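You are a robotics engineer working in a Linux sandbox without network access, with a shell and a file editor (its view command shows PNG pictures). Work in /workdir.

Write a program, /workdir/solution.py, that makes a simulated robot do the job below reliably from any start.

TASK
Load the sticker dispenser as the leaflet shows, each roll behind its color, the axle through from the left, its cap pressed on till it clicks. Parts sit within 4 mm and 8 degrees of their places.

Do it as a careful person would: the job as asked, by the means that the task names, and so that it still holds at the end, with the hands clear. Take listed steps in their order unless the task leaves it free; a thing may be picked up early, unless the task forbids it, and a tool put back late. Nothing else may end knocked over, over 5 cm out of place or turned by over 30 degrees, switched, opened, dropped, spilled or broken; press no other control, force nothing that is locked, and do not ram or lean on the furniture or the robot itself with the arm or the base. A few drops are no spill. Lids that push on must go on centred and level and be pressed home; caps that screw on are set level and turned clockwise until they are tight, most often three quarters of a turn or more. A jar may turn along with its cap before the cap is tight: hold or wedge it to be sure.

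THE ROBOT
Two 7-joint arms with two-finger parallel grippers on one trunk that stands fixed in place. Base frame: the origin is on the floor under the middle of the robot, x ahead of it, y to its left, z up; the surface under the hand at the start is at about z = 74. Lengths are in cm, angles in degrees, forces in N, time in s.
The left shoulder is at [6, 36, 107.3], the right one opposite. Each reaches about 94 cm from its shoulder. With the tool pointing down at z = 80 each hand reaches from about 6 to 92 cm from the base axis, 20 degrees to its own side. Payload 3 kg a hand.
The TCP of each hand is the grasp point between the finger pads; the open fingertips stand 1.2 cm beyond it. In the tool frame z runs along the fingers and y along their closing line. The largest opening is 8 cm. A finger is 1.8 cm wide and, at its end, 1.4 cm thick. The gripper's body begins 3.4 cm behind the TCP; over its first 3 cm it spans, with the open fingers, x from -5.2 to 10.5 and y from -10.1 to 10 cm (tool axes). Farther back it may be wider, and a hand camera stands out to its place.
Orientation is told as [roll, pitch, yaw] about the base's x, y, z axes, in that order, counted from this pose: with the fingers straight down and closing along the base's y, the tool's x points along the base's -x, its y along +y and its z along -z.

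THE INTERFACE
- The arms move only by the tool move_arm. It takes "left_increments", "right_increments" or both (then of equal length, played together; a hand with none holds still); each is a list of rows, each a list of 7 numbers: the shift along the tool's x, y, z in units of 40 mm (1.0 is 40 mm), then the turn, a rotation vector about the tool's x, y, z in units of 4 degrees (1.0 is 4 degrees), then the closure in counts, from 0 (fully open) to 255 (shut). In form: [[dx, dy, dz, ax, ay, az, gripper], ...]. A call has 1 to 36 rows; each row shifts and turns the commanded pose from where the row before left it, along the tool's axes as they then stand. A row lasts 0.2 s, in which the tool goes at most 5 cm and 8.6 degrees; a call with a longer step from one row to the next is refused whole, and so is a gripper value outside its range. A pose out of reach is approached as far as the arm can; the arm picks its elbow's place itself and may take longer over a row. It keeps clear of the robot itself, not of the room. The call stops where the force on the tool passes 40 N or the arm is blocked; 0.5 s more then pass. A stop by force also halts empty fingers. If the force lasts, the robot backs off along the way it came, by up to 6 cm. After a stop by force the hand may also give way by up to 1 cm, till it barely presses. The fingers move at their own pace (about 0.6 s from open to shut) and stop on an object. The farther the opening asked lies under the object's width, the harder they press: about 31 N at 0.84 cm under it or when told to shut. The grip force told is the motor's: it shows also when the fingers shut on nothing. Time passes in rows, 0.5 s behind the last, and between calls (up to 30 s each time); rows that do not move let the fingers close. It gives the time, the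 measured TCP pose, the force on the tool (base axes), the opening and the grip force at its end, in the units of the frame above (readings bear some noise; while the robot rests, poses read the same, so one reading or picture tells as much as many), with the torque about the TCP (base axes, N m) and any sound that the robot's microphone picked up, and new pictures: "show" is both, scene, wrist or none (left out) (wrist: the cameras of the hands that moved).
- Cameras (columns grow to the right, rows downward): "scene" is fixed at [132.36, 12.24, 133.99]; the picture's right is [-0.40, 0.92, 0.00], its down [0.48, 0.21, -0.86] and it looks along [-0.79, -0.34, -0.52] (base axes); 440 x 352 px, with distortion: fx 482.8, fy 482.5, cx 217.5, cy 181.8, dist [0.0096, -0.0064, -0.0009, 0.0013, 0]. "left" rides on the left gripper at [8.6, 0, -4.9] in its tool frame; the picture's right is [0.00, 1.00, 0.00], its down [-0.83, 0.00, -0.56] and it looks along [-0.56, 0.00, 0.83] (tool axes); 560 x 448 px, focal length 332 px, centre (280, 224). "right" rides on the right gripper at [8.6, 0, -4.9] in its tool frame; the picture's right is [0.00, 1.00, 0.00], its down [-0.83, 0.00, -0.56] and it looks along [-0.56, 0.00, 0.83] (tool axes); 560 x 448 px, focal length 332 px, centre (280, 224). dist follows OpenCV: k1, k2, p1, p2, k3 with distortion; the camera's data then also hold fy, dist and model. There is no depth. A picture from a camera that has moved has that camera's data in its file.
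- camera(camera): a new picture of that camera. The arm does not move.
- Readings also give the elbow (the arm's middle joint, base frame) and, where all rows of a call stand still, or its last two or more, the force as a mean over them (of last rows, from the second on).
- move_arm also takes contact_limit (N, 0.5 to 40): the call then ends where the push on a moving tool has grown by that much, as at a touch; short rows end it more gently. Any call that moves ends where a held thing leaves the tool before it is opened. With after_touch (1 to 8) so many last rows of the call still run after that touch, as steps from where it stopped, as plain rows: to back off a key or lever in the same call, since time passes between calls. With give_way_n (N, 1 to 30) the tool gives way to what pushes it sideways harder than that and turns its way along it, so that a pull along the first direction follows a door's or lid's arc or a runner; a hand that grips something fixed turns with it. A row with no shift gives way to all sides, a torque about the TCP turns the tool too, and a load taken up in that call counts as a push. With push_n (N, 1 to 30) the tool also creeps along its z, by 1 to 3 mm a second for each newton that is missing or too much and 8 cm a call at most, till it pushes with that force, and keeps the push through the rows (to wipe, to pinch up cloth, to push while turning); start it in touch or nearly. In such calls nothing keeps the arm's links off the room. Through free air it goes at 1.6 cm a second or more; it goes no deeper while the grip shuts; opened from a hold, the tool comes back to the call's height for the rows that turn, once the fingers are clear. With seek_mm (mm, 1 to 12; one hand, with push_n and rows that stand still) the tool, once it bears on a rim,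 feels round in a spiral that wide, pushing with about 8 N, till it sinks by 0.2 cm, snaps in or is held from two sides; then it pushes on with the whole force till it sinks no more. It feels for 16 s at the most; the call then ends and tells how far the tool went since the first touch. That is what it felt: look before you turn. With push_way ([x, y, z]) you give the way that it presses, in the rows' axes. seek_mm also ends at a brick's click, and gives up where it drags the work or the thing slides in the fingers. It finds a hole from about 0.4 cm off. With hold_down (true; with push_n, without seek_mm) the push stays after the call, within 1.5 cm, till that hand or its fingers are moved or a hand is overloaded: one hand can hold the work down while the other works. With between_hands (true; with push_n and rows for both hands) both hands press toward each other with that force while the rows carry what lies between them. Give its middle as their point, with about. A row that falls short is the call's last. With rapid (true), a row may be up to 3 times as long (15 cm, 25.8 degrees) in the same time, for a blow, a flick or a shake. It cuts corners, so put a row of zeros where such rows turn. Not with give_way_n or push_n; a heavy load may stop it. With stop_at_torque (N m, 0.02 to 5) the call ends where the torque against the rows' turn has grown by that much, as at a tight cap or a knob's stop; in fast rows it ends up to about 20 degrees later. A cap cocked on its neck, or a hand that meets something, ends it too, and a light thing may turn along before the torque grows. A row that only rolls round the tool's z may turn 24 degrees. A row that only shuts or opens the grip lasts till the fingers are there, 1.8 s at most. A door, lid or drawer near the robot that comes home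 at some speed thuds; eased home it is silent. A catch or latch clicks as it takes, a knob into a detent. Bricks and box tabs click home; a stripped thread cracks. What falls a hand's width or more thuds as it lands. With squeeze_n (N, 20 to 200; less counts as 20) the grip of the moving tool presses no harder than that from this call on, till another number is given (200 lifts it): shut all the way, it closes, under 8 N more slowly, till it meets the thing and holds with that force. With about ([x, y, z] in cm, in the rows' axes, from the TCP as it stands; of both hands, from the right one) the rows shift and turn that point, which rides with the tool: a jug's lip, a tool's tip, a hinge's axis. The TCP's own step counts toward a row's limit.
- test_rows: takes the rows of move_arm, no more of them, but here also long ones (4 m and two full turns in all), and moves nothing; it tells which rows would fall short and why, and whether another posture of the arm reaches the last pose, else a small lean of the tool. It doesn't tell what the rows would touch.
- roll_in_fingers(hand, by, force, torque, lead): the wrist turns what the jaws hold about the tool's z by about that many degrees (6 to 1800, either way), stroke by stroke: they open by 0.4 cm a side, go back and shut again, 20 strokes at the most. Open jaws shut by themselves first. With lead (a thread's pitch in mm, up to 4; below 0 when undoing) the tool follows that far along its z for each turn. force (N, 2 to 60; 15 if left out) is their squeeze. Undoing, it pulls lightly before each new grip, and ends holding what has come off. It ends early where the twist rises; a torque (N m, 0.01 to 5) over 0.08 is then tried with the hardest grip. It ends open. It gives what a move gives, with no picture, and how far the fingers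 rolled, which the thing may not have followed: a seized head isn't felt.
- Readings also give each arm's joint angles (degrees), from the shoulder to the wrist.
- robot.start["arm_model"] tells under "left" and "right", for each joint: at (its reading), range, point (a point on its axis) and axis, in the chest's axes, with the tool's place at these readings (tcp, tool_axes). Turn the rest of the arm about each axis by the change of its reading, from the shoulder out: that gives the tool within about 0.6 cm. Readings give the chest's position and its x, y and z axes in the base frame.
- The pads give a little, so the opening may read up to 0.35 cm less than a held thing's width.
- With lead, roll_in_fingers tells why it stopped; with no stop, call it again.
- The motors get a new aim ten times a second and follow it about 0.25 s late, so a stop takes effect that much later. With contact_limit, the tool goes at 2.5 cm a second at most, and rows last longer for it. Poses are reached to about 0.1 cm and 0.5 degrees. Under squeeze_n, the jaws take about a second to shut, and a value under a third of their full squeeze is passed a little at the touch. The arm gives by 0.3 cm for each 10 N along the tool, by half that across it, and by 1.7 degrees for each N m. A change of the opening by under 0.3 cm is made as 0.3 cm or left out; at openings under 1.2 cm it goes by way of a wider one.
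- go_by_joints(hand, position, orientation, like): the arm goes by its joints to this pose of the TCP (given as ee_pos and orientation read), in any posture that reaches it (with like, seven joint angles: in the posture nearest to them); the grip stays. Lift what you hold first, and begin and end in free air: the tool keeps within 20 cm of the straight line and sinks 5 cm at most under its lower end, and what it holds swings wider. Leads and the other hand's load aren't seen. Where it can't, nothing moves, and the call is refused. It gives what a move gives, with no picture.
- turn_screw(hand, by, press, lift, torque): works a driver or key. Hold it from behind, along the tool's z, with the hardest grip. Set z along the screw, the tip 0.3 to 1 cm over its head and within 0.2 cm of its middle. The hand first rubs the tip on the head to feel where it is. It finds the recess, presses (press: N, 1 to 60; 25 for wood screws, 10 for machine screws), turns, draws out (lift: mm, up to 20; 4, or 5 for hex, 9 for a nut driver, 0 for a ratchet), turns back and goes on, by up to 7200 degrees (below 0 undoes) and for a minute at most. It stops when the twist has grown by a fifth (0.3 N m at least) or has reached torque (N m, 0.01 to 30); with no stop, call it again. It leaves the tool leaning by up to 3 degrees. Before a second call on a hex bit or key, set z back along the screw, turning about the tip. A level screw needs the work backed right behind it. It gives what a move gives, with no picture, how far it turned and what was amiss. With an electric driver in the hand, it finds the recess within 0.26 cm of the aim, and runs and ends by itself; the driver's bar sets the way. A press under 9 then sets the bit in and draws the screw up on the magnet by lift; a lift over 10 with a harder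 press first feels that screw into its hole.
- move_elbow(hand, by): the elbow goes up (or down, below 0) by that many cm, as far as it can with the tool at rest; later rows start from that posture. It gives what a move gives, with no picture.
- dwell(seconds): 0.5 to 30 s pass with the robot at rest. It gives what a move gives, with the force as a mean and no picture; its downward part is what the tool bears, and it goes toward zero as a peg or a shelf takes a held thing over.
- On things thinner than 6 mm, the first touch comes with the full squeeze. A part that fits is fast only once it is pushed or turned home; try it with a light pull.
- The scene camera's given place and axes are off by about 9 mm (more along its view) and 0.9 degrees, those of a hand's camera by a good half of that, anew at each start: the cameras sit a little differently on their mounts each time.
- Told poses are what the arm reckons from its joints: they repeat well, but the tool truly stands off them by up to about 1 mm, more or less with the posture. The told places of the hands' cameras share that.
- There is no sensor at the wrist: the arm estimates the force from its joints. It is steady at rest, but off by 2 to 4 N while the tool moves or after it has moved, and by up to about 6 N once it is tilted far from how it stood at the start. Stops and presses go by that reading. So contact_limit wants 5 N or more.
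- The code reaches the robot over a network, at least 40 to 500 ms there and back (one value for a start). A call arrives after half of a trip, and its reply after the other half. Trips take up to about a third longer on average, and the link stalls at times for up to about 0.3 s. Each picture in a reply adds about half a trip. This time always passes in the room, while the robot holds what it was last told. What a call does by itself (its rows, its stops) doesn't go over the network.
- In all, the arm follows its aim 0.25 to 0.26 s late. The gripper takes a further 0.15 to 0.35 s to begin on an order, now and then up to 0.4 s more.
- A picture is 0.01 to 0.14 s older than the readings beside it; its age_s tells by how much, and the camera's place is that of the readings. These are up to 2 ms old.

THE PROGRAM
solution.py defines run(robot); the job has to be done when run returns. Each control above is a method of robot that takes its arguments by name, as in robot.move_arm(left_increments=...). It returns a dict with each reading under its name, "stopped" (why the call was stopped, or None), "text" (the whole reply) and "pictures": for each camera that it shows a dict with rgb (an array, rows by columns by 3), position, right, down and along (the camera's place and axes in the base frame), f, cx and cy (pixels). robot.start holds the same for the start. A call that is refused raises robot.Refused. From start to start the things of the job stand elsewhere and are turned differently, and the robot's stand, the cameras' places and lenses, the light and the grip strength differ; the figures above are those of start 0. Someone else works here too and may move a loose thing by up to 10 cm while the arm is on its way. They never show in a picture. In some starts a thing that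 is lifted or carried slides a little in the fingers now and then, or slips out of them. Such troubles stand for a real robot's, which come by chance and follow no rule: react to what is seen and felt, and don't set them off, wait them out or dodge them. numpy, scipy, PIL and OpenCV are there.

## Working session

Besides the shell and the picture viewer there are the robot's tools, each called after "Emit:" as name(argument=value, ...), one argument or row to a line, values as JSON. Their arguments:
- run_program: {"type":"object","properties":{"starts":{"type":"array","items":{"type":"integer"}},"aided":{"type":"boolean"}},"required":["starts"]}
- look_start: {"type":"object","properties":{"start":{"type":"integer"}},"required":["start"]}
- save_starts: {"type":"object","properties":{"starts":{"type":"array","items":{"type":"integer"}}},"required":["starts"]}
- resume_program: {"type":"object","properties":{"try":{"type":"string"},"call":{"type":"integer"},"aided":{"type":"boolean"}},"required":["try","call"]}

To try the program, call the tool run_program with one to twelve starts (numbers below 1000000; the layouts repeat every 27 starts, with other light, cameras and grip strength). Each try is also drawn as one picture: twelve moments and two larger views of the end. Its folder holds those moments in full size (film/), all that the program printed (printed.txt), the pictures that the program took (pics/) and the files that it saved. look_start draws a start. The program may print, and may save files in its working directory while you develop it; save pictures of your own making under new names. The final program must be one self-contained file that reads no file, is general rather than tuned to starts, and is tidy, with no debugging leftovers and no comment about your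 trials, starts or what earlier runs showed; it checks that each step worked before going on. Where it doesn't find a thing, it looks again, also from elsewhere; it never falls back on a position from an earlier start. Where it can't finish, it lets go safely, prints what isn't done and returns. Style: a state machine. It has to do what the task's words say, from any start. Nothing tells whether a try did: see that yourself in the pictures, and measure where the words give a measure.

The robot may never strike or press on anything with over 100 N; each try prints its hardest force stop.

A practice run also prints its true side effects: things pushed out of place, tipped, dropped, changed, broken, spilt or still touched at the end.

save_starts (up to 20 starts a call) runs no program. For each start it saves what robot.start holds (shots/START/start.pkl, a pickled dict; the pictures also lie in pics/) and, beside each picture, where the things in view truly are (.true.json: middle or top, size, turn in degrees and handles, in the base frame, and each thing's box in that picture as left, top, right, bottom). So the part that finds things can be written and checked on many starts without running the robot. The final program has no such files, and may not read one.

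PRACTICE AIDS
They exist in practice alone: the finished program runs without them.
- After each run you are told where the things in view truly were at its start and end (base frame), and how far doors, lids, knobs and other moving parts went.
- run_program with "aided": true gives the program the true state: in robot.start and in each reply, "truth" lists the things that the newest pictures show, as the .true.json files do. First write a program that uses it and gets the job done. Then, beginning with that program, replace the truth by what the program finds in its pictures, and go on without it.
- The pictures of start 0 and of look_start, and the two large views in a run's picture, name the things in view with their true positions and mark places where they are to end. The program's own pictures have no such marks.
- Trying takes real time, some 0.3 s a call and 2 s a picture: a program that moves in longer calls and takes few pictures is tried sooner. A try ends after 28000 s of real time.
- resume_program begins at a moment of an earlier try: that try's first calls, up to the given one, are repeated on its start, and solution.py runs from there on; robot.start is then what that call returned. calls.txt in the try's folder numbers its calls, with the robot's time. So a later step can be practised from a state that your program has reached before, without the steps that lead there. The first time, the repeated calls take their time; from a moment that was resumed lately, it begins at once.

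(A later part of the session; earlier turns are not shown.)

```bash
cd /workdir && cat src/d_bench.py
```

```text
# How far a fit may shift and turn a thing.
ON_TABLE = (1, 1, 0.002, 0.005, 0.005, 10)
UPRIGHT = (1, 1, 0.5, 0.15, 0.15, 10)
ANYHOW = (1, 1, 1, 10, 10, 10)
IN_PLACE = (0.2, 0.2, 0.15, 1, 1, 1)
IN_FINGERS = (0.5, 0.04, 0.5, 0.4, 8, 0.4)
# The marks by which a thing counts as seen: where it should be, where it may be, and anywhere.
FOUND, SURE, BEYOND_DOUBT = 0.17, 0.25, 0.33
# Rounded edges make things look a little smaller, hence lower, than they are.
SHORTFALL = 0.11
TRUNK = (block((-40, 18), span(50), (0, 76)) + block((-40, 5), span(10), (0, 150))
         + Solids(shift(6, span(36), 60) @ ALONG_Z, [(55, 8, 8)] * 2, [True] * 2))
HALF_TURN = turn(Z, [0, 180])
SPINS = turn(X, np.arange(0, 360, 15))

# A tool pose in a part's axes, the width that the fingers find there, the opening with which they come,
# and the offsets from that pose which they make good as they close.
Grasp = collections.namedtuple("Grasp", "pose width opening cost offsets", defaults=[0, shift([0])])
# How a part is put at a site: its seat there, the offsets from the seat by which it comes, the opening to let go.
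Placing = collections.namedtuple("Placing", "grasps seat way play backing", defaults=[None])
# How the other hand takes the thrust meanwhile: ways of its tool in the dispenser's axes, and its opening.
Backing = collections.namedtuple("Backing", "ways opening")


def pointing(x, y, z, yaw=0, tilt=0):
    """A tool pose. At yaw 0 its camera is on the -x side; tilt swings the fingers toward the camera's side."""
    return shift(x, y, z) @ turn(Z, yaw) @ turn(Y, tilt) @ FINGERS_DOWN


def fingertips(tilt):
    """How far the fingertips reach below the TCP."""
    return 1.21 * np.cos(np.radians(tilt)) + 0.9 * abs(np.sin(np.radians(tilt)))


def way(*offsets):
    return shift(*np.transpose(offsets))


class Thing(Body):
    """Something on the bench. rests: how it may stand on the table, first the way that it is laid out."""

    def __init__(self, name, shape, rests=(shift(),)):
        super().__init__(shape, None, ON_TABLE)
        self.name, self.rests = name, rests


class Part(Thing):
    """A thing to be put in its place.

    likeness: the turns that leave it as it is. lookalikes: those that only move its holes. fitting: how it is put in.
    turnings: how it is laid down anew where it lies wrong for that, the last step first.
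    holds: further grasps, good only for getting it out to free ground.
    doubt: the distance and angle by which a picture of it in the fingers may deceive; None if it tells nothing.
    """

    def __init__(self, name, shape, rests, likeness, fitting, turnings=(), holds=(), doubt=None, lookalikes=(0,)):
        super().__init__(name, shape, rests)
        self.likeness, self.fitting, self.turnings = likeness.reshape(-1, 4, 4), fitting, turnings
        self.holds, self.doubt, self.lookalikes, self.seated = holds, doubt, turn(X, lookalikes), False

    def is_at(self, poses):
        return any(within(alike, pose, 0.6, 8) for alike in self.pose @ self.likeness for pose in poses)


def backing_at(x, opening):
    """The fingertips come down outside of a point on the axle's line and move in against it."""
    tools = [pointing(0, 0, -0.3, yaw, tilt) @ shift(-0.9 if yaw else 0.9, 0, -1.15)
             for yaw, tilt in ((0, -30), (0, -15), (180, 20), (0, -2), (180, 3), (180, 40))]
    point = shift(x, AXLE_Y, AXLE_Z) @ turn(Z, 180 * (x > 0))
    return Backing(np.array([point @ way((-1.5, 0, 9), (-1.5, 0, 0), (0, 0, 0)) @ tool for tool in tools]), opening)


def laying(grasps, rest, play, lean=0, gap=0.1):
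    """A part is set down on the table, leaning by so much from the rest into which it then drops."""
    return Placing(grasps, rest, way((0, 0, 7), (0, 0, gap)) @ turn(Y, lean), play)


def frame_part():
    by_cradle = [Grasp(pointing(0, AXLE_Y, 2.6, yaw, tilt), 4.86, 6.4, abs(tilt) / 10)
                 for yaw in (0, 180) for tilt in (0, -10, 10)]
    by_ribs = [Grasp(pointing(0, AXLE_Y, 3.0, yaw, tilt), 5.04, 5.7, 1 + abs(tilt) / 10)
               for yaw in (-90, 90) for tilt in (0, -8, 8)]
    return Part("frame", frame_shape(), [shift()], shift(),
                Placing(by_cradle + by_ribs, shift(), way((0, 0, 11), (0, 0, 0)), 5.9))


def plate_part(name, x):
    upright = [Grasp(pointing(0, 0, 2.5, yaw, tilt), 7.0, 8, abs(tilt - 5) / 20)
               for yaw in (0, 180) for tilt in (5, -10, 20, 32)]
    outward, inward = HALF_TURN[::int(np.sign(x))]
    flat = [Grasp(side @ pointing(fingertips(90 - abs(tilt)) - 0.2, 0, 2.7, yaw, tilt), 7.0, 8, cost)
            for side, yaw, tilt, cost in ((outward, 0, 90, 3), (outward, 0, 70, 3.5),
                                          (outward, 180, -46, 5), (inward, 180, -46, 5))]
    holds = [Grasp(turn(X, spin) @ turn(Y, tilt) @ pointing(0, 0, out), width, 8, width - 7)
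             for spin, width in ((0, 7), (90, 7.4), (180, 7), (270, 7.4))
             for tilt, out in ((0, 2.5), (25, 2.2), (50, 1.3), (70, 1.1), (90, 1))]
    holds += [Grasp(turn(X, spin) @ pointing(0, 0, 3.3, 90), 0.4, 2.5, 1) for spin in range(0, 360, 30)]
    return Part(name, plate_shape(), [shift(0, 0, 4.3), shift(0, 0, 0.2) @ ALONG_Z], HALF_TURN,
                Placing(upright + flat, shift(x, AXLE_Y, 4.9), way((0, 0, 9), (0, 0, 2.3), (0, 0, 0)), 7.9),
                holds=holds, doubt=(0.5, 6), lookalikes=(0, 90, 180, 270))


def roll_part(tint):
    on_edge = [Grasp(pointing(0, 0, 0.65, yaw), 5.55, 7.2, 0, shift(0, 0, [0, 0.25])) for yaw in (0, 180)]
    flat = [Grasp(pointing(0.75, 0, 0, 0, 65), 5.55, 7.2)]
    holds = [Grasp(turn(Y, tilt) @ pointing(0, 0, 0.7), 5.55, 6.6) for tilt in range(0, 181, 18)]
    holds += [Grasp(pointing(0, 0, 2.4, 90), 2.5, 3.6, 0.5)]
    rests = [shift(0, 0, 3.7), shift(0, 0, 2.8), shift(0, 0, 1.25) @ ALONG_Z]
    return Part(tint + " roll", roll_shape(tint), rests, HALF_TURN[:, None] @ SPINS,
                Placing(on_edge, shift(BAYS[tint], AXLE_Y, 4.35), way((0, 0, 8), (0, 0, 0.42)), 6.6),
                [laying(flat, rests[1], 6.8, -8, 0.3)], holds, (0.6, 20))


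def axle_part():
    by_head = [Grasp(pointing(-7.05, 0, 0.03, yaw, tilt), 2.15, 3.8, cost, shift(0, 0, [0, 0.35]))
               for yaw, tilt, cost in ((180, 9, 0), (180, 18, 0.3), (180, 1, 0.5), (0, 0, 1))]
    holds = [Grasp(pointing(x, 0, 0.6, yaw, tilt), 1.0, 2.8, abs(x + 2) / 8)
             for x in (-4.5, -2, 1, 4) for yaw in (0, 180) for tilt in (0, -25, 25, 50)]
    return Part("axle", axle_shape(), [shift(0, 0, 2.28), shift(0, 0, 0.8) @ turn(Y, 2.7)], SPINS,
                Placing(by_head, shift(-0.22, AXLE_Y, AXLE_Z),
                        way((0, 0, 10), (-15.5, 0, 7), (-15.5, 0, 0), (0, 0, 0)), 3.4, backing_at(WALL_X + 0.1, 3)),
                holds=holds)


def cap_part():
    lying = [Grasp(pointing(0.55, 0, 0.55, yaw, tilt), 2.15, 3.8, cost)
             for yaw, tilt, cost in ((180, -15, 0), (0, 15, 0), (180, -2, 0.3), (0, 2, 0.3))]
    holds = [Grasp(turn(Z, yaw) @ turn(Y, tilt) @ pointing(0, 0, 0.7), 2.15, 3.2, 0, turn(Z, [0, -25, 25]))
             for yaw in (0, 180) for tilt in range(-90, 91, 30)]
    holds += [Grasp(pointing(0, 0, 0.9, yaw), 2.0, 3.2, 0.3) for yaw in (-90, 90)]
    rests = [shift(0, 0, 1) @ ALONG_Z, shift(0, 0, 1.1)]
    return Part("cap", cap_shape(), rests, SPINS,
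                Placing(lying, shift(WALL_X + 1, AXLE_Y, AXLE_Z), way((2.5, 0, 7), (2.5, 0, 0), (0, 0, 0)), 3.4,
                        backing_at(-7.8, 0)),
                [laying([Grasp(end @ pointing(0.7, 0, 0, 0, 68), 2.15, 4)], rests[1] @ end, 3, -24, 0.55)
                 for end in HALF_TURN], holds)


def bar_part():
    """A bar that lies with its holes to the sides is stood on end, and from there taken by its other faces."""
    lying = [Grasp(turn(Z, yaw) @ pointing(x, 0, 1.25, 0, tilt), 1.35, 3.4, cost)
             for yaw in (0, 180) for x, tilt, cost in ((0, 0, 0), (4, 10, 1), (4, 22, 1.2))]
    holds = [Grasp(turn(X, spin) @ pointing(x, 0, 0.9, 0, tilt), 1.35, 3, abs(x) / 8)
             for spin in (0, 90) for x in steps(5, 2.5) for tilt in (0, -25, 25, 50)]
    rests = [shift(0, 0, 0.7), shift(0, 0, 6.6) @ ALONG_Z]
    return Part("guide bar", bar_shape(), rests, HALF_TURN[:, None] @ turn(X, [0, 180]),
                Placing(lying, shift(0, PIN_Y, 3.3), way((0, 0, 8), (0, 0, 2.1), (0, 0, 1.2)), 1.75),
                [laying([Grasp(turn(X, spin) @ pointing(4.8, 0, 0.85, 180, -20), 1.35, 4)], rest, 4)
                 for spin, rest in zip((0, 90), rests)], holds, (0.2, 2.5), (0, 90))


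class Bench:
    """What is known of the table and the things on it."""

    def __init__(self):
        self.level = 74.0
        self.frame, self.leaflet = frame_part(), Thing("leaflet", leaflet_shape())
        self.plates = [plate_part("left plate", -SLOT_X), plate_part("right plate", SLOT_X)]
        self.rolls = [roll_part(tint) for tint in BAYS]
        self.axle, self.cap, self.bar = axle_part(), cap_part(), bar_part()
        self.parts = [*self.plates, *self.rolls, self.axle, self.cap, self.bar]
        self.in_order = [self.frame, *self.parts]
        self.things = [self.frame, self.leaflet, *self.rolls, *self.plates, self.axle, self.cap, self.bar]
        self.clear()

    def clear(self):
        self.holders = self.bounds = self.margins = Solids()
        for thing in self.things:
            thing.pose = None

    def seat(self, part):
        """From now on the part belongs to the frame."""
        self.frame.shape.take_in(part.shape.solids.at(part.fitting.seat))
        part.seated, part.pose = True, None

    def solids(self, *left_out):
        return sum((thing.shape.solids.at(thing.pose) for thing in self.things
                    if thing.pose is not None and not thing.hand and thing not in left_out), self.holders)

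    def obstacles(self, *left_out):
        return self.solids(*left_out) + self.bounds + TRUNK + block(span(200), span(200), (0, self.level - 0.15))

    def on_table(self, middle, yaw):
        return shift(middle[0], middle[1], self.level) @ turn(Z, yaw)

    def ground(self, step, middle=(65, -5), reach=50):
        """Points of the table within reach of the middle."""
        spots = grid(steps(reach, step), steps(reach, step), [0]) + [middle[0], middle[1], self.level]
        return spots[self.margins.distance(spots) > 0]

    def find(self, thing, views):
        """Looks in the pictures for a thing as it is laid out. Tells whether it is there."""
        step, screens, thing.slack = 1.0 if thing is self.leaflet else 0.6, self.solids(thing), UPRIGHT
        poses = resting_poses(thing.shape, thing.rests[0], self.ground(step), views, screens, step)
        thing.mark = best_of(thing, ranked(thing, poses, views), views, screens, tries=4)
        if thing.mark < FOUND:
            thing.pose = None
        return thing.pose is not None

    def locate(self, part, views, last, spots):
        """Gives a part the pose, the last one or any over the spots, that the pictures speak for. Returns its mark."""
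        screens = self.solids(part)
        for view in views:
            view.discount(screens + self.margins, self.level)

        def guess(poses, slack, tries, weight=1.0):
            part.slack = slack
            mark = best_of(part, poses, views, screens, tries, (8, 6, 4, 3, 2, 2, 1.5))
            core = carry(part.pose, part.shape.patches[0][1])
            free = np.median(screens.distance(core)) > 0.15 and self.margins.distance(core * [1, 1, 0]).max() > 0
            return mark * weight * (free or slack is IN_PLACE), part.pose, slack

        table = block(span(200), span(200), (0, self.level))
        guesses = [guess(tumbled_poses(part, spots, views, screens + table), ANYHOW, 8), guess(last[None], ANYHOW, 1)]
        guesses += [guess(ranked(part, resting_poses(part.shape, rest, spots, views, screens, 0.6), views),
                          ON_TABLE, 4, 1.1) for rest in part.rests]
        if part is self.frame:
            guesses.append(guess(self.on_table(where(last), heading(last))[None], ON_TABLE, 1, 1.25))
        else:
            guesses.append(guess(self.way_in(part)[::-1], IN_PLACE, 15, 1.25))
        mark, pose, slack = max(guesses, key=FIRST)
        self.dbg = [round(g[0], 2) for g in guesses]
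        alikes = [guess(alike[None], slack, 1) for alike in pose @ part.lookalikes]
        self.dbg += [[round(g[0], 2) for g in alikes]]
        part.pose = max(alikes, key=FIRST)[1]
        self.is_reversed(part, views)
        return mark

    def is_reversed(self, part, views):
        """Whether a part is the cap and has its bore at the other end than was thought; if so, that is put right."""
        if part is not self.cap:
            return False
        here, there = (bore_shown(pose, views, self.solids(part)) for pose in part.pose @ HALF_TURN)
        if there > here:
            part.pose = part.pose @ turn(Z, 180)
        return there > here

    def refit(self, thing, poses, view, slack, reaches=(7, 5, 3, 2, 2, 2)):
        """Gives a thing the best of some poses, if the picture shows it at one of them. Tells whether it does."""
        held, screens, before, thing.slack = view.hand.load, self.solids(thing), thing.pose, slack
        if held not in (None, thing):
            screens += held.shape.solids.at(held.placed(view))
        thing.mark = best_of(thing, ranked(thing, poses, [view]), [view], screens, 2, reaches)
        if thing.mark < FOUND:
            thing.pose = before
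        return thing.mark >= FOUND

    def track(self, thing, view):
        """Finds a thing anew near where it was. Tells whether it is there."""
        tries = grid(steps(0.75, 0.25), steps(0.75, 0.25), steps(6, 2) * max(1, 4 / thing.shape.radius))
        poses = shift(*(where(thing.pose) + tries * [1, 1, 0]).T) @ turn(Z, tries[:, 2]) @ attitude(thing.pose)
        return self.refit(thing, poses, view, ON_TABLE)

    def regauge(self, part, view):
        """Gives a held part a new pose if it plainly lies otherwise in the fingers than was thought."""
        if not part.doubt:
            return
        tries, before, part.slack = grid(steps(1.2, 0.12), steps(1.2, 0.12), steps(18, 2)), part.pose, IN_FINGERS
        poses = shift(tries[:, 0], 0, tries[:, 1]) @ turn(Y, tries[:, 2]) @ before
        poses = poses[np.argsort(-edge_marks(part, poses, [view], 3))]
        still, part.mark = (best_of(part, guesses, [view], Solids(), 3, (12, 8, 6, 4, 3, 3))
                            for guesses in (before[None], poses))
        if part.mark < max(SURE, still - 0.02) or within(part.pose, before, *part.doubt):
            part.pose = before

    def sits(self, part, view):
        """Whether the picture shows a part in its place."""
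        seat = self.frame.pose @ part.fitting.seat
        return self.refit(part, seat @ shift(steps(0.4, 0.2)), view, IN_PLACE) and part.is_at([seat])

    def way_in(self, part):
        """The poses through which a part passes on the last stretch to its place."""
        return self.frame.pose @ between(part.fitting.way[-2], shift(), 40) @ part.fitting.seat

    def lay_out(self, views):
        """Works out the stand and the tray from the parts in them, and how far the job's share of the bench goes."""
        stand, tray = (np.mean([where(part.pose) for part in parts], 0) for parts in (self.plates, self.rolls))
        yaw = heading(self.plates[0].pose)
        row = self.on_table(stand, yaw + 180 * round((heading(self.leaflet.pose) - yaw) / 180))
        self.holders = (block(span(3.5), span(3.5), (0, 0.5)) + block(span(3), span(2.7), (0, 1.9))).at(row)
        for side in self.on_table(tray, yaw) @ HALF_TURN:
            self.holders += block(span(9), (0, 3.1), (-2, 0)).at(side @ shift(0, 0, 0.47) @ turn(X, 30))
        (tray_x, _, _), (_, back, _) = carry(inverse(row), np.array([tray, where(self.leaflet.pose)]))
        onward = -np.sign(tray_x)
        wall = block(span(150), (back + 20, back + 60), (-80, 150))
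        self.bounds = (wall + block((21 * onward, 90 * onward), span(60), (-1, 30))).at(row)
        edge = Body(table_edge_shape(), None, UPRIGHT)
        best_of(edge, ranked(edge, row @ shift(tray_x / 2, np.arange(-45, -6, 0.2)), views), views, self.solids())
        front = where(inverse(row) @ edge.pose)[1]
        under = (-self.level - 1, 0.6)
        self.margins = (block(span(150), (front - 90, front), under) + block(span(150), (back + 4, back + 90), under)
                        + block((tray_x - 11 * onward, tray_x - 90 * onward), span(90), under)
                        + block((21 * onward, 150 * onward), span(90), under)).at(row)
        self.margins += block(span(22), (0, 20), under).at(self.leaflet.pose)

    def add_cradle(self):
        cradle = block(span(5.5), span(1.5), (0, 0.5)) + block(span(4.5), span(1.0), (0, 1.7))
        self.holders += cradle.at(self.on_table(where(self.axle.pose), heading(self.axle.pose)))


def calibrate_on_fingers(hand, views):
    """Finds how a hand's camera really sits from where it sees the open fingers. Tells whether it does."""
    hand.table_colour = np.median(np.concatenate([view.colours[~view.glare][::9] for view in views]), 0)
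    pads = Body(PADS, shift(), (0.5, 0.5, 0.5, 0.01, 0.01, 0.01), hand)
    offsets = grid(steps(1.5, 0.08), steps(1.5, 0.08), steps(2.7, 0.15)) @ MOUNT[:3, :3].T
    hand.mount.pose = MOUNT
    mark = best_of(pads, ranked(pads, shift(*offsets.T), views), views, Solids(), tries=1)
    hand.mount.pose = inverse(pads.pose) @ MOUNT
    return mark >= BEYOND_DOUBT


def calibrate(bench, views, reaches):
    """Fits the cameras' mounts, the table's height and the things found so far to all the pictures at once."""
    hands = {view.hand: Body(PADS, shift(), ON_TABLE, view.hand) for view in views}
    things = [thing for thing in bench.things if thing.pose is not None and thing is not bench.leaflet]
    sightings = [(view, hands[view.hand], Solids()) for view in views]
    sightings += [(view, thing, bench.solids(thing)) for view in views for thing in things]
    for thing in things:
        thing.slack = UPRIGHT
    fit(sightings, [hand.mount for hand in hands] + things, reaches)
    bench.level = SHORTFALL + np.median([where(thing.pose)[2] - where(thing.rests[0])[2] for thing in things])
    for thing in things:
        yaw = heading(thing.pose @ inverse(thing.rests[0]))
        thing.pose = thing.home = bench.on_table(where(thing.pose), yaw) @ thing.rests[0]
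    around = carry(bench.frame.pose, grid(steps(14, 1), steps(12, 1), [0]))
    for hand in hands:
        colours = [[hand.table_colour] * 50]
        for view in views:
            pixels = view.project(around)
            bare = view.shows(pixels) & ~bench.solids().hide(around, where(view.camera)) & (view.hand is hand)
            colours.append(view.read(view.colours, pixels[bare & ~view.read(view.glare, pixels)]))
        hand.table_colour = np.median(np.concatenate(colours), 0)
```

```bash
cd /workdir && cat src/e_plan.py src/f_hand.py
```

```text
HOVER, LIFT = 9, 12
EASY = np.array([(-140, -75, -140, 48, -140, 18, -185), (140, 75, 140, 155, 140, 150, 95)])


@dataclasses.dataclass
class Choice:
    """A part's trip. hold is the tool's pose in the part's axes, origin the part's pose as it was taken."""

    part: Part
    placing: Placing
    site: np.ndarray
    hand: object
    grasp: Grasp
    hold: np.ndarray
    backing: int
    origin: np.ndarray = None
    tries: int = 0

    @property
    def pick(self):
        return self.part.pose @ self.hold


def gripper_balls(opening):
    """Balls (x, y, z, radius) in the tool's axes that enclose the gripper with some room to spare."""
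    def across(*offsets):
        return np.outer((-1, 1), opening / 2 + np.array(offsets)).ravel()
    return np.vstack([grid(span(0.85), across(0.05, 1.32), [1.1], [0.15]), grid([0], across(0.7), [0.2], [0.9]),
                      grid([0], across(1.5), [-2.3], [1.3]), grid(span(1.4), steps(9.6, 2.4), [-3.9], [1.1]),
                      grid([0], steps(8, 4), [-8.5], [3.2]), grid([0], [0], (-14, -20, -26), [5.8]),
                      [(-3.6, 0, -6.3, 2.9), (5, 0, -7, 2.8), (9.2, 0, -6.6, 3.4)]])


def arm_balls(hand, joints, opening):
    """The middles and radii of balls that enclose a gripper, its load and its forearm."""
    tool, points, axes = hand.kinematics.forward(joints)
    balls = gripper_balls(opening)
    if hand.load:
        balls = np.r_[balls, np.insert(carry(hand.load.pose, hand.load.shape.edges(X + Y)[0][::6]), 3, 0.8, 1)]
    forearm = np.linspace(points[..., 3, :], points[..., 5, :], 6, axis=-2)
    housing = forearm[..., 3:, :] - 8.5 * axes[..., 5:6, :]
    return (np.concatenate([carry(tool, balls[:, :3]), forearm, housing], -2),
            np.r_[balls[:, 3], [8.5] * 6, 5.5, 5.5, 8])


def clearance(obstacles, middles, radii):
    return (obstacles.distance(middles) - radii).min(-1)


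def tightness(room):
    """The cost of having so little room."""
    return np.where(room > 0, np.maximum(0, 1 - room / 1.5) ** 2, np.inf)


def strain(hand, joints):
    """The cost of a posture: it grows toward the joints' limits."""
    cost = ((np.maximum(0, np.maximum(EASY[0] - joints, joints - EASY[1])) / 10) ** 2).sum(-1)
    allowed = ((joints > hand.kinematics.low + 4) & (joints < hand.kinematics.high - 4)).all(-1)
    return np.where(allowed, cost, np.inf)


def from_above(tools):
    return (tools[..., 2, 2] < -0.3) & (abs(tools[..., 2, 1]) < 0.4)


def outlook(eye, target, yaw):
    """The tool pose that sets the camera at the eye, looking at the target."""
    x, y, z = turn(Z, -yaw)[:3, :3] @ np.subtract(target, eye)
    camera = shift(*eye) @ turn(Z, yaw) @ turn(X, np.degrees(np.arctan2(y, -z)))
    camera = camera @ turn(Y, -np.degrees(np.arctan2(x, np.hypot(y, z)))) @ FINGERS_DOWN @ turn(Z, 90)
    return camera @ inverse(MOUNT)


def lookout(hand, tool):
    """The tool's pose, set upright if it leans so far that its camera would miss what lies under it."""
    upright = pointing(*where(tool), heading(tool @ turn(Z, 90)) - 90 + np.array([0, -30, 30]))
    return tool if -0.45 < tool[2, 0] < 0.75 else upright[strain(hand, hand.kinematics.solve(upright)).argmin()]


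class Planner:
    """Chooses where the dispenser stands, which hand takes a part and how, and the ways through the air."""

    def __init__(self, bench, hands):
        self.bench, self.hands, self.tried = bench, hands, collections.Counter()

    def other(self, hand):
        return self.hands[hand is self.hands[0]]

    def parked(self, hand):
        return block(span(12), span(11), (-4, 50)).at(shift(*where(hand.park)))

    def rate(self, hand, poses, opening, obstacles):
        """The cost of a hand's passing through rows of poses (the last but two axes), and its balls there."""
        joints = hand.kinematics.solve(poses)
        costs = strain(hand, joints).max(-1)
        middles, radii = arm_balls(hand, np.nan_to_num(joints), opening)
        able = np.isfinite(costs)
        costs[able] += tightness(clearance(obstacles, middles[able], radii).min(-1))
        return costs, middles, radii

    def backings(self, hand, backing, sites, obstacles, middles, radii):
        """The cost and the number of the best way to back the work at each site, beside the other hand's balls."""
        costs, own, own_radii = self.rate(hand, sites[:, None, None] @ backing.ways, backing.opening, obstacles)
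        own, others = own[..., own_radii > 2.5, None, :], middles[:, None, :, None][..., radii > 2.5, :]
        needed = np.add.outer(own_radii[own_radii > 2.5], radii[radii > 2.5])
        costs += tightness(np.min([(np.linalg.norm(own[:, :, k] - others[:, :, m], axis=-1) - needed).min((-1, -2))
                                   for k, m in ((-1, -3), (-1, -1), (0, -1))], 0))
        return costs.min(1), costs.argmin(1)

    def puttings(self, hand, placing, grasp, sites, obstacles):
        """The cost of a placing at each site, and the number of the way by which the other hand backs it."""
        helper, poses = self.other(hand), sites[:, None] @ placing.way @ placing.seat @ grasp.pose
        costs, middles, radii = self.rate(hand, poses, placing.play, obstacles + self.parked(helper))
        backings, able = np.zeros(len(sites), int), np.isfinite(costs)
        if placing.backing:
            more, backings[able] = self.backings(helper, placing.backing, sites[able], obstacles, middles[able], radii)
            costs[able] += more
        return costs + grasp.cost, backings

    def takings(self, hand, part, grasp, obstacles):
        """The poses from above that give a grasp of a part, each with its cost and the arm's balls."""
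        picks = part.pose @ part.likeness[:, None] @ grasp.offsets @ grasp.pose
        offsets, picks = np.nonzero(from_above(picks))[1], picks[from_above(picks)]
        costs, middles, radii = self.rate(hand, raised(picks[:, None], [0, LIFT / 4, LIFT]), grasp.opening,
                                          obstacles + self.parked(self.other(hand)))
        costs += 10 * abs(picks[:, 2, 1]) + (offsets > 0)
        return [(picks[k], costs[k], middles[k, 0], radii) for k in np.flatnonzero(np.isfinite(costs))]

    def choose(self, part, placing, sites, extra=0):
        """The best way to take a part to one of the sites, which may have extra costs; None if there is none."""
        bench, options = self.bench, [(np.inf, None)]
        beside = bench.obstacles(part, bench.frame) if placing is part.fitting else bench.obstacles(part)
        for hand, grasp in itertools.product(self.hands, placing.grasps):
            takings = self.takings(hand, part, grasp, bench.obstacles(part))
            if takings:
                costs, backings = self.puttings(hand, placing, grasp, sites, beside)
                costs += extra + 2 * max(0, self.tried[hand, id(grasp)] - 1)
                k = costs.argmin()
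                options += [(costs[k] + cost + np.sum(np.divide(apart(hand.pose, pick), (100, 300))),
                             Choice(part, placing, sites[k], hand, grasp, inverse(part.pose) @ pick, backings[k]))
                            for pick, cost, _, _ in takings]
        choice = min(options, key=FIRST)[1]
        if choice:
            self.tried[choice.hand, id(choice.grasp)] += 1
        return choice

    def ease(self, part, sites):
        """The least cost of fitting a part, in its turn, for the dispenser at each of the sites."""
        bench, never = self.bench, np.full(len(sites), np.inf)
        built = bench.in_order[:bench.in_order.index(part)]
        dispenser = sum((other.shape.solids.at(other.fitting.seat) for other in built), Solids())
        obstacles = bench.obstacles(part, *built)

        def taking(hand, grasp):
            return np.min([never] + [cost + tightness(clearance(dispenser, carry(inverse(sites), middles), radii))
                                     for _, cost, middles, radii in self.takings(hand, part, grasp, obstacles)], 0)

        turns = itertools.product(self.hands, part.turnings[0].grasps if part is bench.cap else ())
        turned, least = np.min([never] + [taking(hand, grasp) for hand, grasp in turns], 0), never
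        for hand, grasp in itertools.product(self.hands, part.fitting.grasps):
            costs = np.minimum(turned, taking(hand, grasp))
            able = np.isfinite(costs)
            costs[able] += self.puttings(hand, part.fitting, grasp, sites[able], obstacles)[0]
            least = np.minimum(least, costs)
        return least

    def free_sites(self, part, halves, step, yaws):
        """Poses on the table with free ground of the given half sizes, and the costs of their tightness."""
        bench = self.bench
        spots = grid(np.arange(36, 80, step), steps(32, step), [bench.level])
        taken = bench.solids(part) + bench.margins
        spots = spots[taken.distance(spots) > min(halves)]
        sites = (shift(*spots.T)[:, None] @ turn(Z, np.arange(0, 360, yaws))).reshape(-1, 4, 4)
        room = taken.distance(carry(sites, grid(*(np.linspace(*span(half), 5) for half in halves), [0.5]))).min(-1)
        return sites[room > 1.2], tightness((room[room > 1.2] - 1.2) / 2)

    def site(self):
        """The place for the dispenser where all parts are easiest to put in; where it stands if that will do."""
        bench, frame = self.bench, self.bench.frame
        sites, costs = self.free_sites(frame, (7.5, 5.5), 2, 15)
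        if within(frame.pose, bench.on_table(where(frame.pose), heading(frame.pose)), 0.3, 2):
            sites, costs = np.r_[[frame.pose], sites], np.r_[-3, costs]
        for part, kept in ((bench.axle, 400), (bench.cap, 150), (frame, 80), *((part, 40) for part in bench.parts[:5]),
                           (bench.bar, 1)):
            more = self.ease(part, sites)
            if part is frame:
                more[np.all(sites == frame.pose, (1, 2))] = 0
            best = np.argsort(costs + more)[:kept]
            sites, costs = sites[best], (costs + more)[best]
        self.cost = costs[0]
        return sites[0] if np.isfinite(costs[0]) else None

    def laying_down(self, part, placing, sequels):
        """The best way to lay a part down on free ground, where one of the sequels (hand, grasp, cost) can take it."""
        obstacles = self.bench.obstacles(part)
        if not any(self.takings(hand, part, grasp, obstacles) for hand in self.hands for grasp in placing.grasps):
            return None
        sites, costs = self.free_sites(part, carry(placing.seat, part.shape.points).max(0)[:2] + (1.5, 2.4), 3, 30)
        costs += np.linalg.norm(where(sites) - where(part.pose), axis=1) / 30
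        near = np.argsort(costs)[:900]
        sites, costs, then = sites[near], costs[near], np.full(len(near), 50.0)
        for hand, grasp, cost in sequels:
            picks = placing.seat @ part.likeness @ grasp.pose
            picks = picks[from_above(picks) & (abs(picks[:, 2, 1]) < 0.14)]
            for pick in picks[::1 + len(picks) // 6]:
                then = np.minimum(then, cost + self.rate(hand, raised((sites @ pick)[:, None], [0, LIFT]),
                                                         grasp.opening + 1.5, obstacles)[0])
        return self.choose(part, placing, sites, costs + then)

    def as_it_lies(self, part):
        """A placing that takes a part by its easiest hold and sets it down in the same attitude; None if there is none."""
        obstacles = self.bench.obstacles(part)
        takings = [(cost + grasp.cost, pick, grasp) for hand in self.hands for grasp in part.holds
                   for pick, cost, _, _ in self.takings(hand, part, grasp, obstacles)]
        if not takings:
            return None
        _, pick, grasp = min(takings, key=FIRST)
        seat, balls = attitude(pick @ inverse(grasp.pose)), gripper_balls(grasp.opening)
        lowest = min(carry(seat, part.shape.points)[:, 2].min(),
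                     (carry(seat @ grasp.pose, balls[:, :3])[:, 2] - balls[:, 3]).min())
        return laying([grasp], raised(seat, -lowest), grasp.opening)

    def turning(self, part):
        """The best way to lay down a part that cannot be fitted from where and how it lies."""
        bench, sequels = self.bench, []
        for hand, grasp in itertools.product(self.hands, part.fitting.grasps):
            costs, _ = self.puttings(hand, part.fitting, grasp, bench.frame.pose[None],
                                     bench.obstacles(part, bench.frame))
            sequels += [(hand, grasp, cost) for cost in costs[np.isfinite(costs)]]
        for placing in part.turnings:
            choice = self.laying_down(part, placing, sequels)
            if choice:
                return choice
            sequels += [(hand, grasp, 10) for hand in self.hands for grasp in placing.grasps]
        placing = self.as_it_lies(part)
        return placing and self.laying_down(part, placing, sequels)

    def dragging(self, part):
        """A hand and two poses between which its shut fingers can drag a part toward open ground; else None."""
        outline = carry(part.pose, part.shape.edges(X + Y)[0])
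        ways = turn(Z, np.arange(0, 360, 20))[:, :3, 0] * 5
        taken = self.bench.solids(part) + self.bench.margins
        room = taken.distance(outline + np.linspace(ways / 5, ways, 5)[:, :, None])
        crowding = np.exp(-np.maximum(room, -1) / 1.5).mean((0, 2))
        spots = np.r_[[where(part.pose)], where(part.pose) + 0.7 * (outline - where(part.pose))[::len(outline) // 12]]
        turns = grid(np.arange(0, 360, 30), (0, -28, 28)).T
        starts = (shift(*spots.T)[:, None] @ pointing(0, 0, 0.5, *turns) @ shift(0, 0, -1.2)).reshape(-1, 4, 4)
        options = [(np.inf, None)]
        for hand, k in itertools.product(self.hands, np.argsort(crowding)[:4]):
            poses = way(HOVER * Z, 0 * Z, ways[k] / 2, ways[k]) @ starts[:, None]
            costs = self.rate(hand, poses, 0, self.bench.obstacles(part) + self.parked(self.other(hand)))[0]
            costs += np.linalg.norm(where(starts) - where(part.pose), axis=1) / 3 + 5 * crowding[k] / crowding.min()
            options.append((costs.min(), (hand, *poses[costs.argmin(), 1::2])))
        return min(options, key=FIRST)[1]

    def vantages(self, point):
        """A few hands and poses that give pictures of the table round a point from different sides."""
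        target, yaws = np.array([*point[:2], self.bench.level]), np.arange(0, 360, 30)
        poses = np.array([outlook(target + turn(Z, yaw)[:3, :3] @ (-15, 0, 29), target, yaw) for yaw in yaws])
        costs = np.array([self.rate(hand, poses[:, None], 8, self.bench.obstacles() + self.parked(self.other(hand)))[0]
                          for hand in self.hands])
        chosen = []
        while len(chosen) < 4 and np.isfinite(costs.min()):
            side, k = np.unravel_index(costs.argmin(), costs.shape)
            chosen.append((side, k))
            costs[:, abs((yaws - yaws[k] + 180) % 360 - 180) < 50] = np.inf
        return [(self.hands[side], poses[k]) for side, k in sorted(chosen)]

    def routes(self, hand, goal):
        """Yields lists of (pose, joints) by which a hand can swing to the goal through free air, the shortest first."""
        obstacles = self.bench.obstacles()
        ends = (where(hand.pose) + where(goal)) / 2
        halfway = hand.kinematics.forward((hand.joints + np.nan_to_num(hand.kinematics.solve(goal))) / 2)[0]
        halfway = shift(*ends - where(halfway)) @ halfway
        lists = [[*first, *middle, *last, goal] for first in ([], [raised(hand.pose, 10)])
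                 for middle in ([], [raised(halfway, 5)], [raised(halfway, 18)], [hand.park])
                 for last in ([], [raised(goal, 10)])]
        for poses in sorted(lists, key=len):
            stops = hand.kinematics.solve(np.array(poses))
            if not np.isfinite(strain(hand, stops)).all():
                continue
            path = np.linspace(np.r_[[hand.joints], stops[:-1]], stops, 24)
            tips = where(hand.kinematics.forward(path)[0])
            astray = np.linalg.norm(tips - np.linspace(tips[0], tips[-1], 24), axis=-1).max()
            sunk = (np.minimum(tips[0, :, 2], tips[-1, :, 2]) - tips[..., 2]).max()
            room = clearance(obstacles, *arm_balls(hand, path, hand.gap))
            if astray < 18 and sunk < 4 and room.min() > np.clip(min(room[0, 0], room[-1, -1]) - 0.2, -0.2, 1.5):
                yield list(zip(poses, stops))


TOUCH = 12


class Setback(Exception):
    """A step that did not work out."""


class Hand:
    """One arm with its gripper and camera.

    pose is where the tool is read to be, aim where it was last sent, trail the way by which it came from free air.
    """

    def __init__(self, robot, side, park):
        self.robot, self.side, self.park = robot, side, park
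        self.kinematics = Kinematics(robot.start, side)
        self.mount = Body(None, MOUNT, [0.5] * 6, self)
        self.table_colour = self.load = None
        self.sounds = []
        self.note(robot.start)
        self.aim, self.opening, self.trail = self.pose, 8, []

    def note(self, reply):
        spin = Rotation.from_euler("xyz", reply[self.side + "_orientation"], degrees=True).as_rotvec()
        self.pose = twist(reply[self.side + "_ee_pos"], spin) @ FINGERS_DOWN
        self.joints = np.array(reply[self.side + "_joint angles"])
        self.gap = reply[self.side + "_finger_gap"]
        self.force = np.array(reply[self.side + "_wrist_force"])
        self.sounds += [reply["heard"]] if reply.get("heard") else []

    def look(self):
        return View(self, self.robot.camera(camera=self.side)["pictures"][self.side], self.gap)

    def rows(self, goal, count):
        poses = np.r_[[self.aim], between(self.aim, goal, count)]
        closure = round(255 * (1 - self.opening / 8))
        return [[*(where(step) / 4).tolist(), *(np.degrees(rotvec(step)) / 4).tolist(), closure]
                for step in inverse(poses[:-1]) @ poses[1:]]

    def slide(self, goal, stride=2.5, **limits):
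        """Moves the tool straight to the goal."""
        distance, angle = apart(self.aim, goal)
        move(self.robot, {self: goal}, int(np.clip(np.ceil(max(distance / stride, angle / 5)), 1, 36)), **limits)

    def feel(self, goal):
        """Moves the tool slowly toward the goal till it touches something. Returns how far it is short."""
        self.slide(goal, 0.5, contact_limit=TOUCH)
        return apart(self.pose, goal)[0]

    def advance(self, goal, leeway=0.4):
        """Feels its way to the goal, in among the things."""
        self.trail.append(self.aim)
        if self.feel(goal) > leeway:
            raise Setback(f"the {self.side} hand met something on its way")

    def withdraw(self):
        while self.trail:
            self.slide(self.trail[-1], 1.5)
            self.trail.pop()

    def settle(self, goal):
        """Takes up what the arm lags behind its aim."""
        for _ in range(3):
            distance, angle = apart(self.pose, goal)
            if distance + angle / 8 < 0.08:
                break
            self.aim = self.pose
            self.slide(goal)

    def grip(self, opening):
        self.opening = opening
        self.slide(self.aim)

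    def swing(self, goal, joints, splits=2):
        """Goes to the goal by the joints, in shorter stages if the robot finds the way too long."""
        angles = Rotation.from_matrix((goal @ FINGERS_DOWN)[:3, :3]).as_euler("xyz", degrees=True)
        try:
            reply = self.robot.go_by_joints(hand=self.side, position=where(goal).tolist(),
                                            orientation=angles.tolist(), like=joints.tolist())
        except self.robot.Refused:
            if not splits:
                raise
            halfway = (self.joints + joints) / 2
            self.swing(self.kinematics.forward(halfway)[0], halfway, splits - 1)
            return self.swing(goal, joints, splits - 1)
        self.note(self.robot.dwell(seconds=0.5))
        self.aim = self.pose if reply["stopped"] else goal
        if reply["stopped"]:
            raise Setback(reply["stopped"])


def move(robot, goals, count, **limits):
    """Moves one or both hands straight to their goals in so many rows. Any stop but a touch is a setback."""
    rows = {hand.side + "_increments": hand.rows(goal, count) for hand, goal in goals.items()}
    reply = robot.move_arm(**rows, **limits)
    unreached = "out of reach" in reply["text"]
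    for hand, goal in goals.items():
        hand.note(reply)
        hand.aim = hand.pose if reply["stopped"] or unreached else goal
    if reply["stopped"] and "as was asked" not in reply["stopped"]:
        raise Setback(reply["stopped"])
    if unreached and not all(within(hand.pose, goal, 0.5, 3) for hand, goal in goals.items()):
        raise Setback("a pose is out of reach")
```

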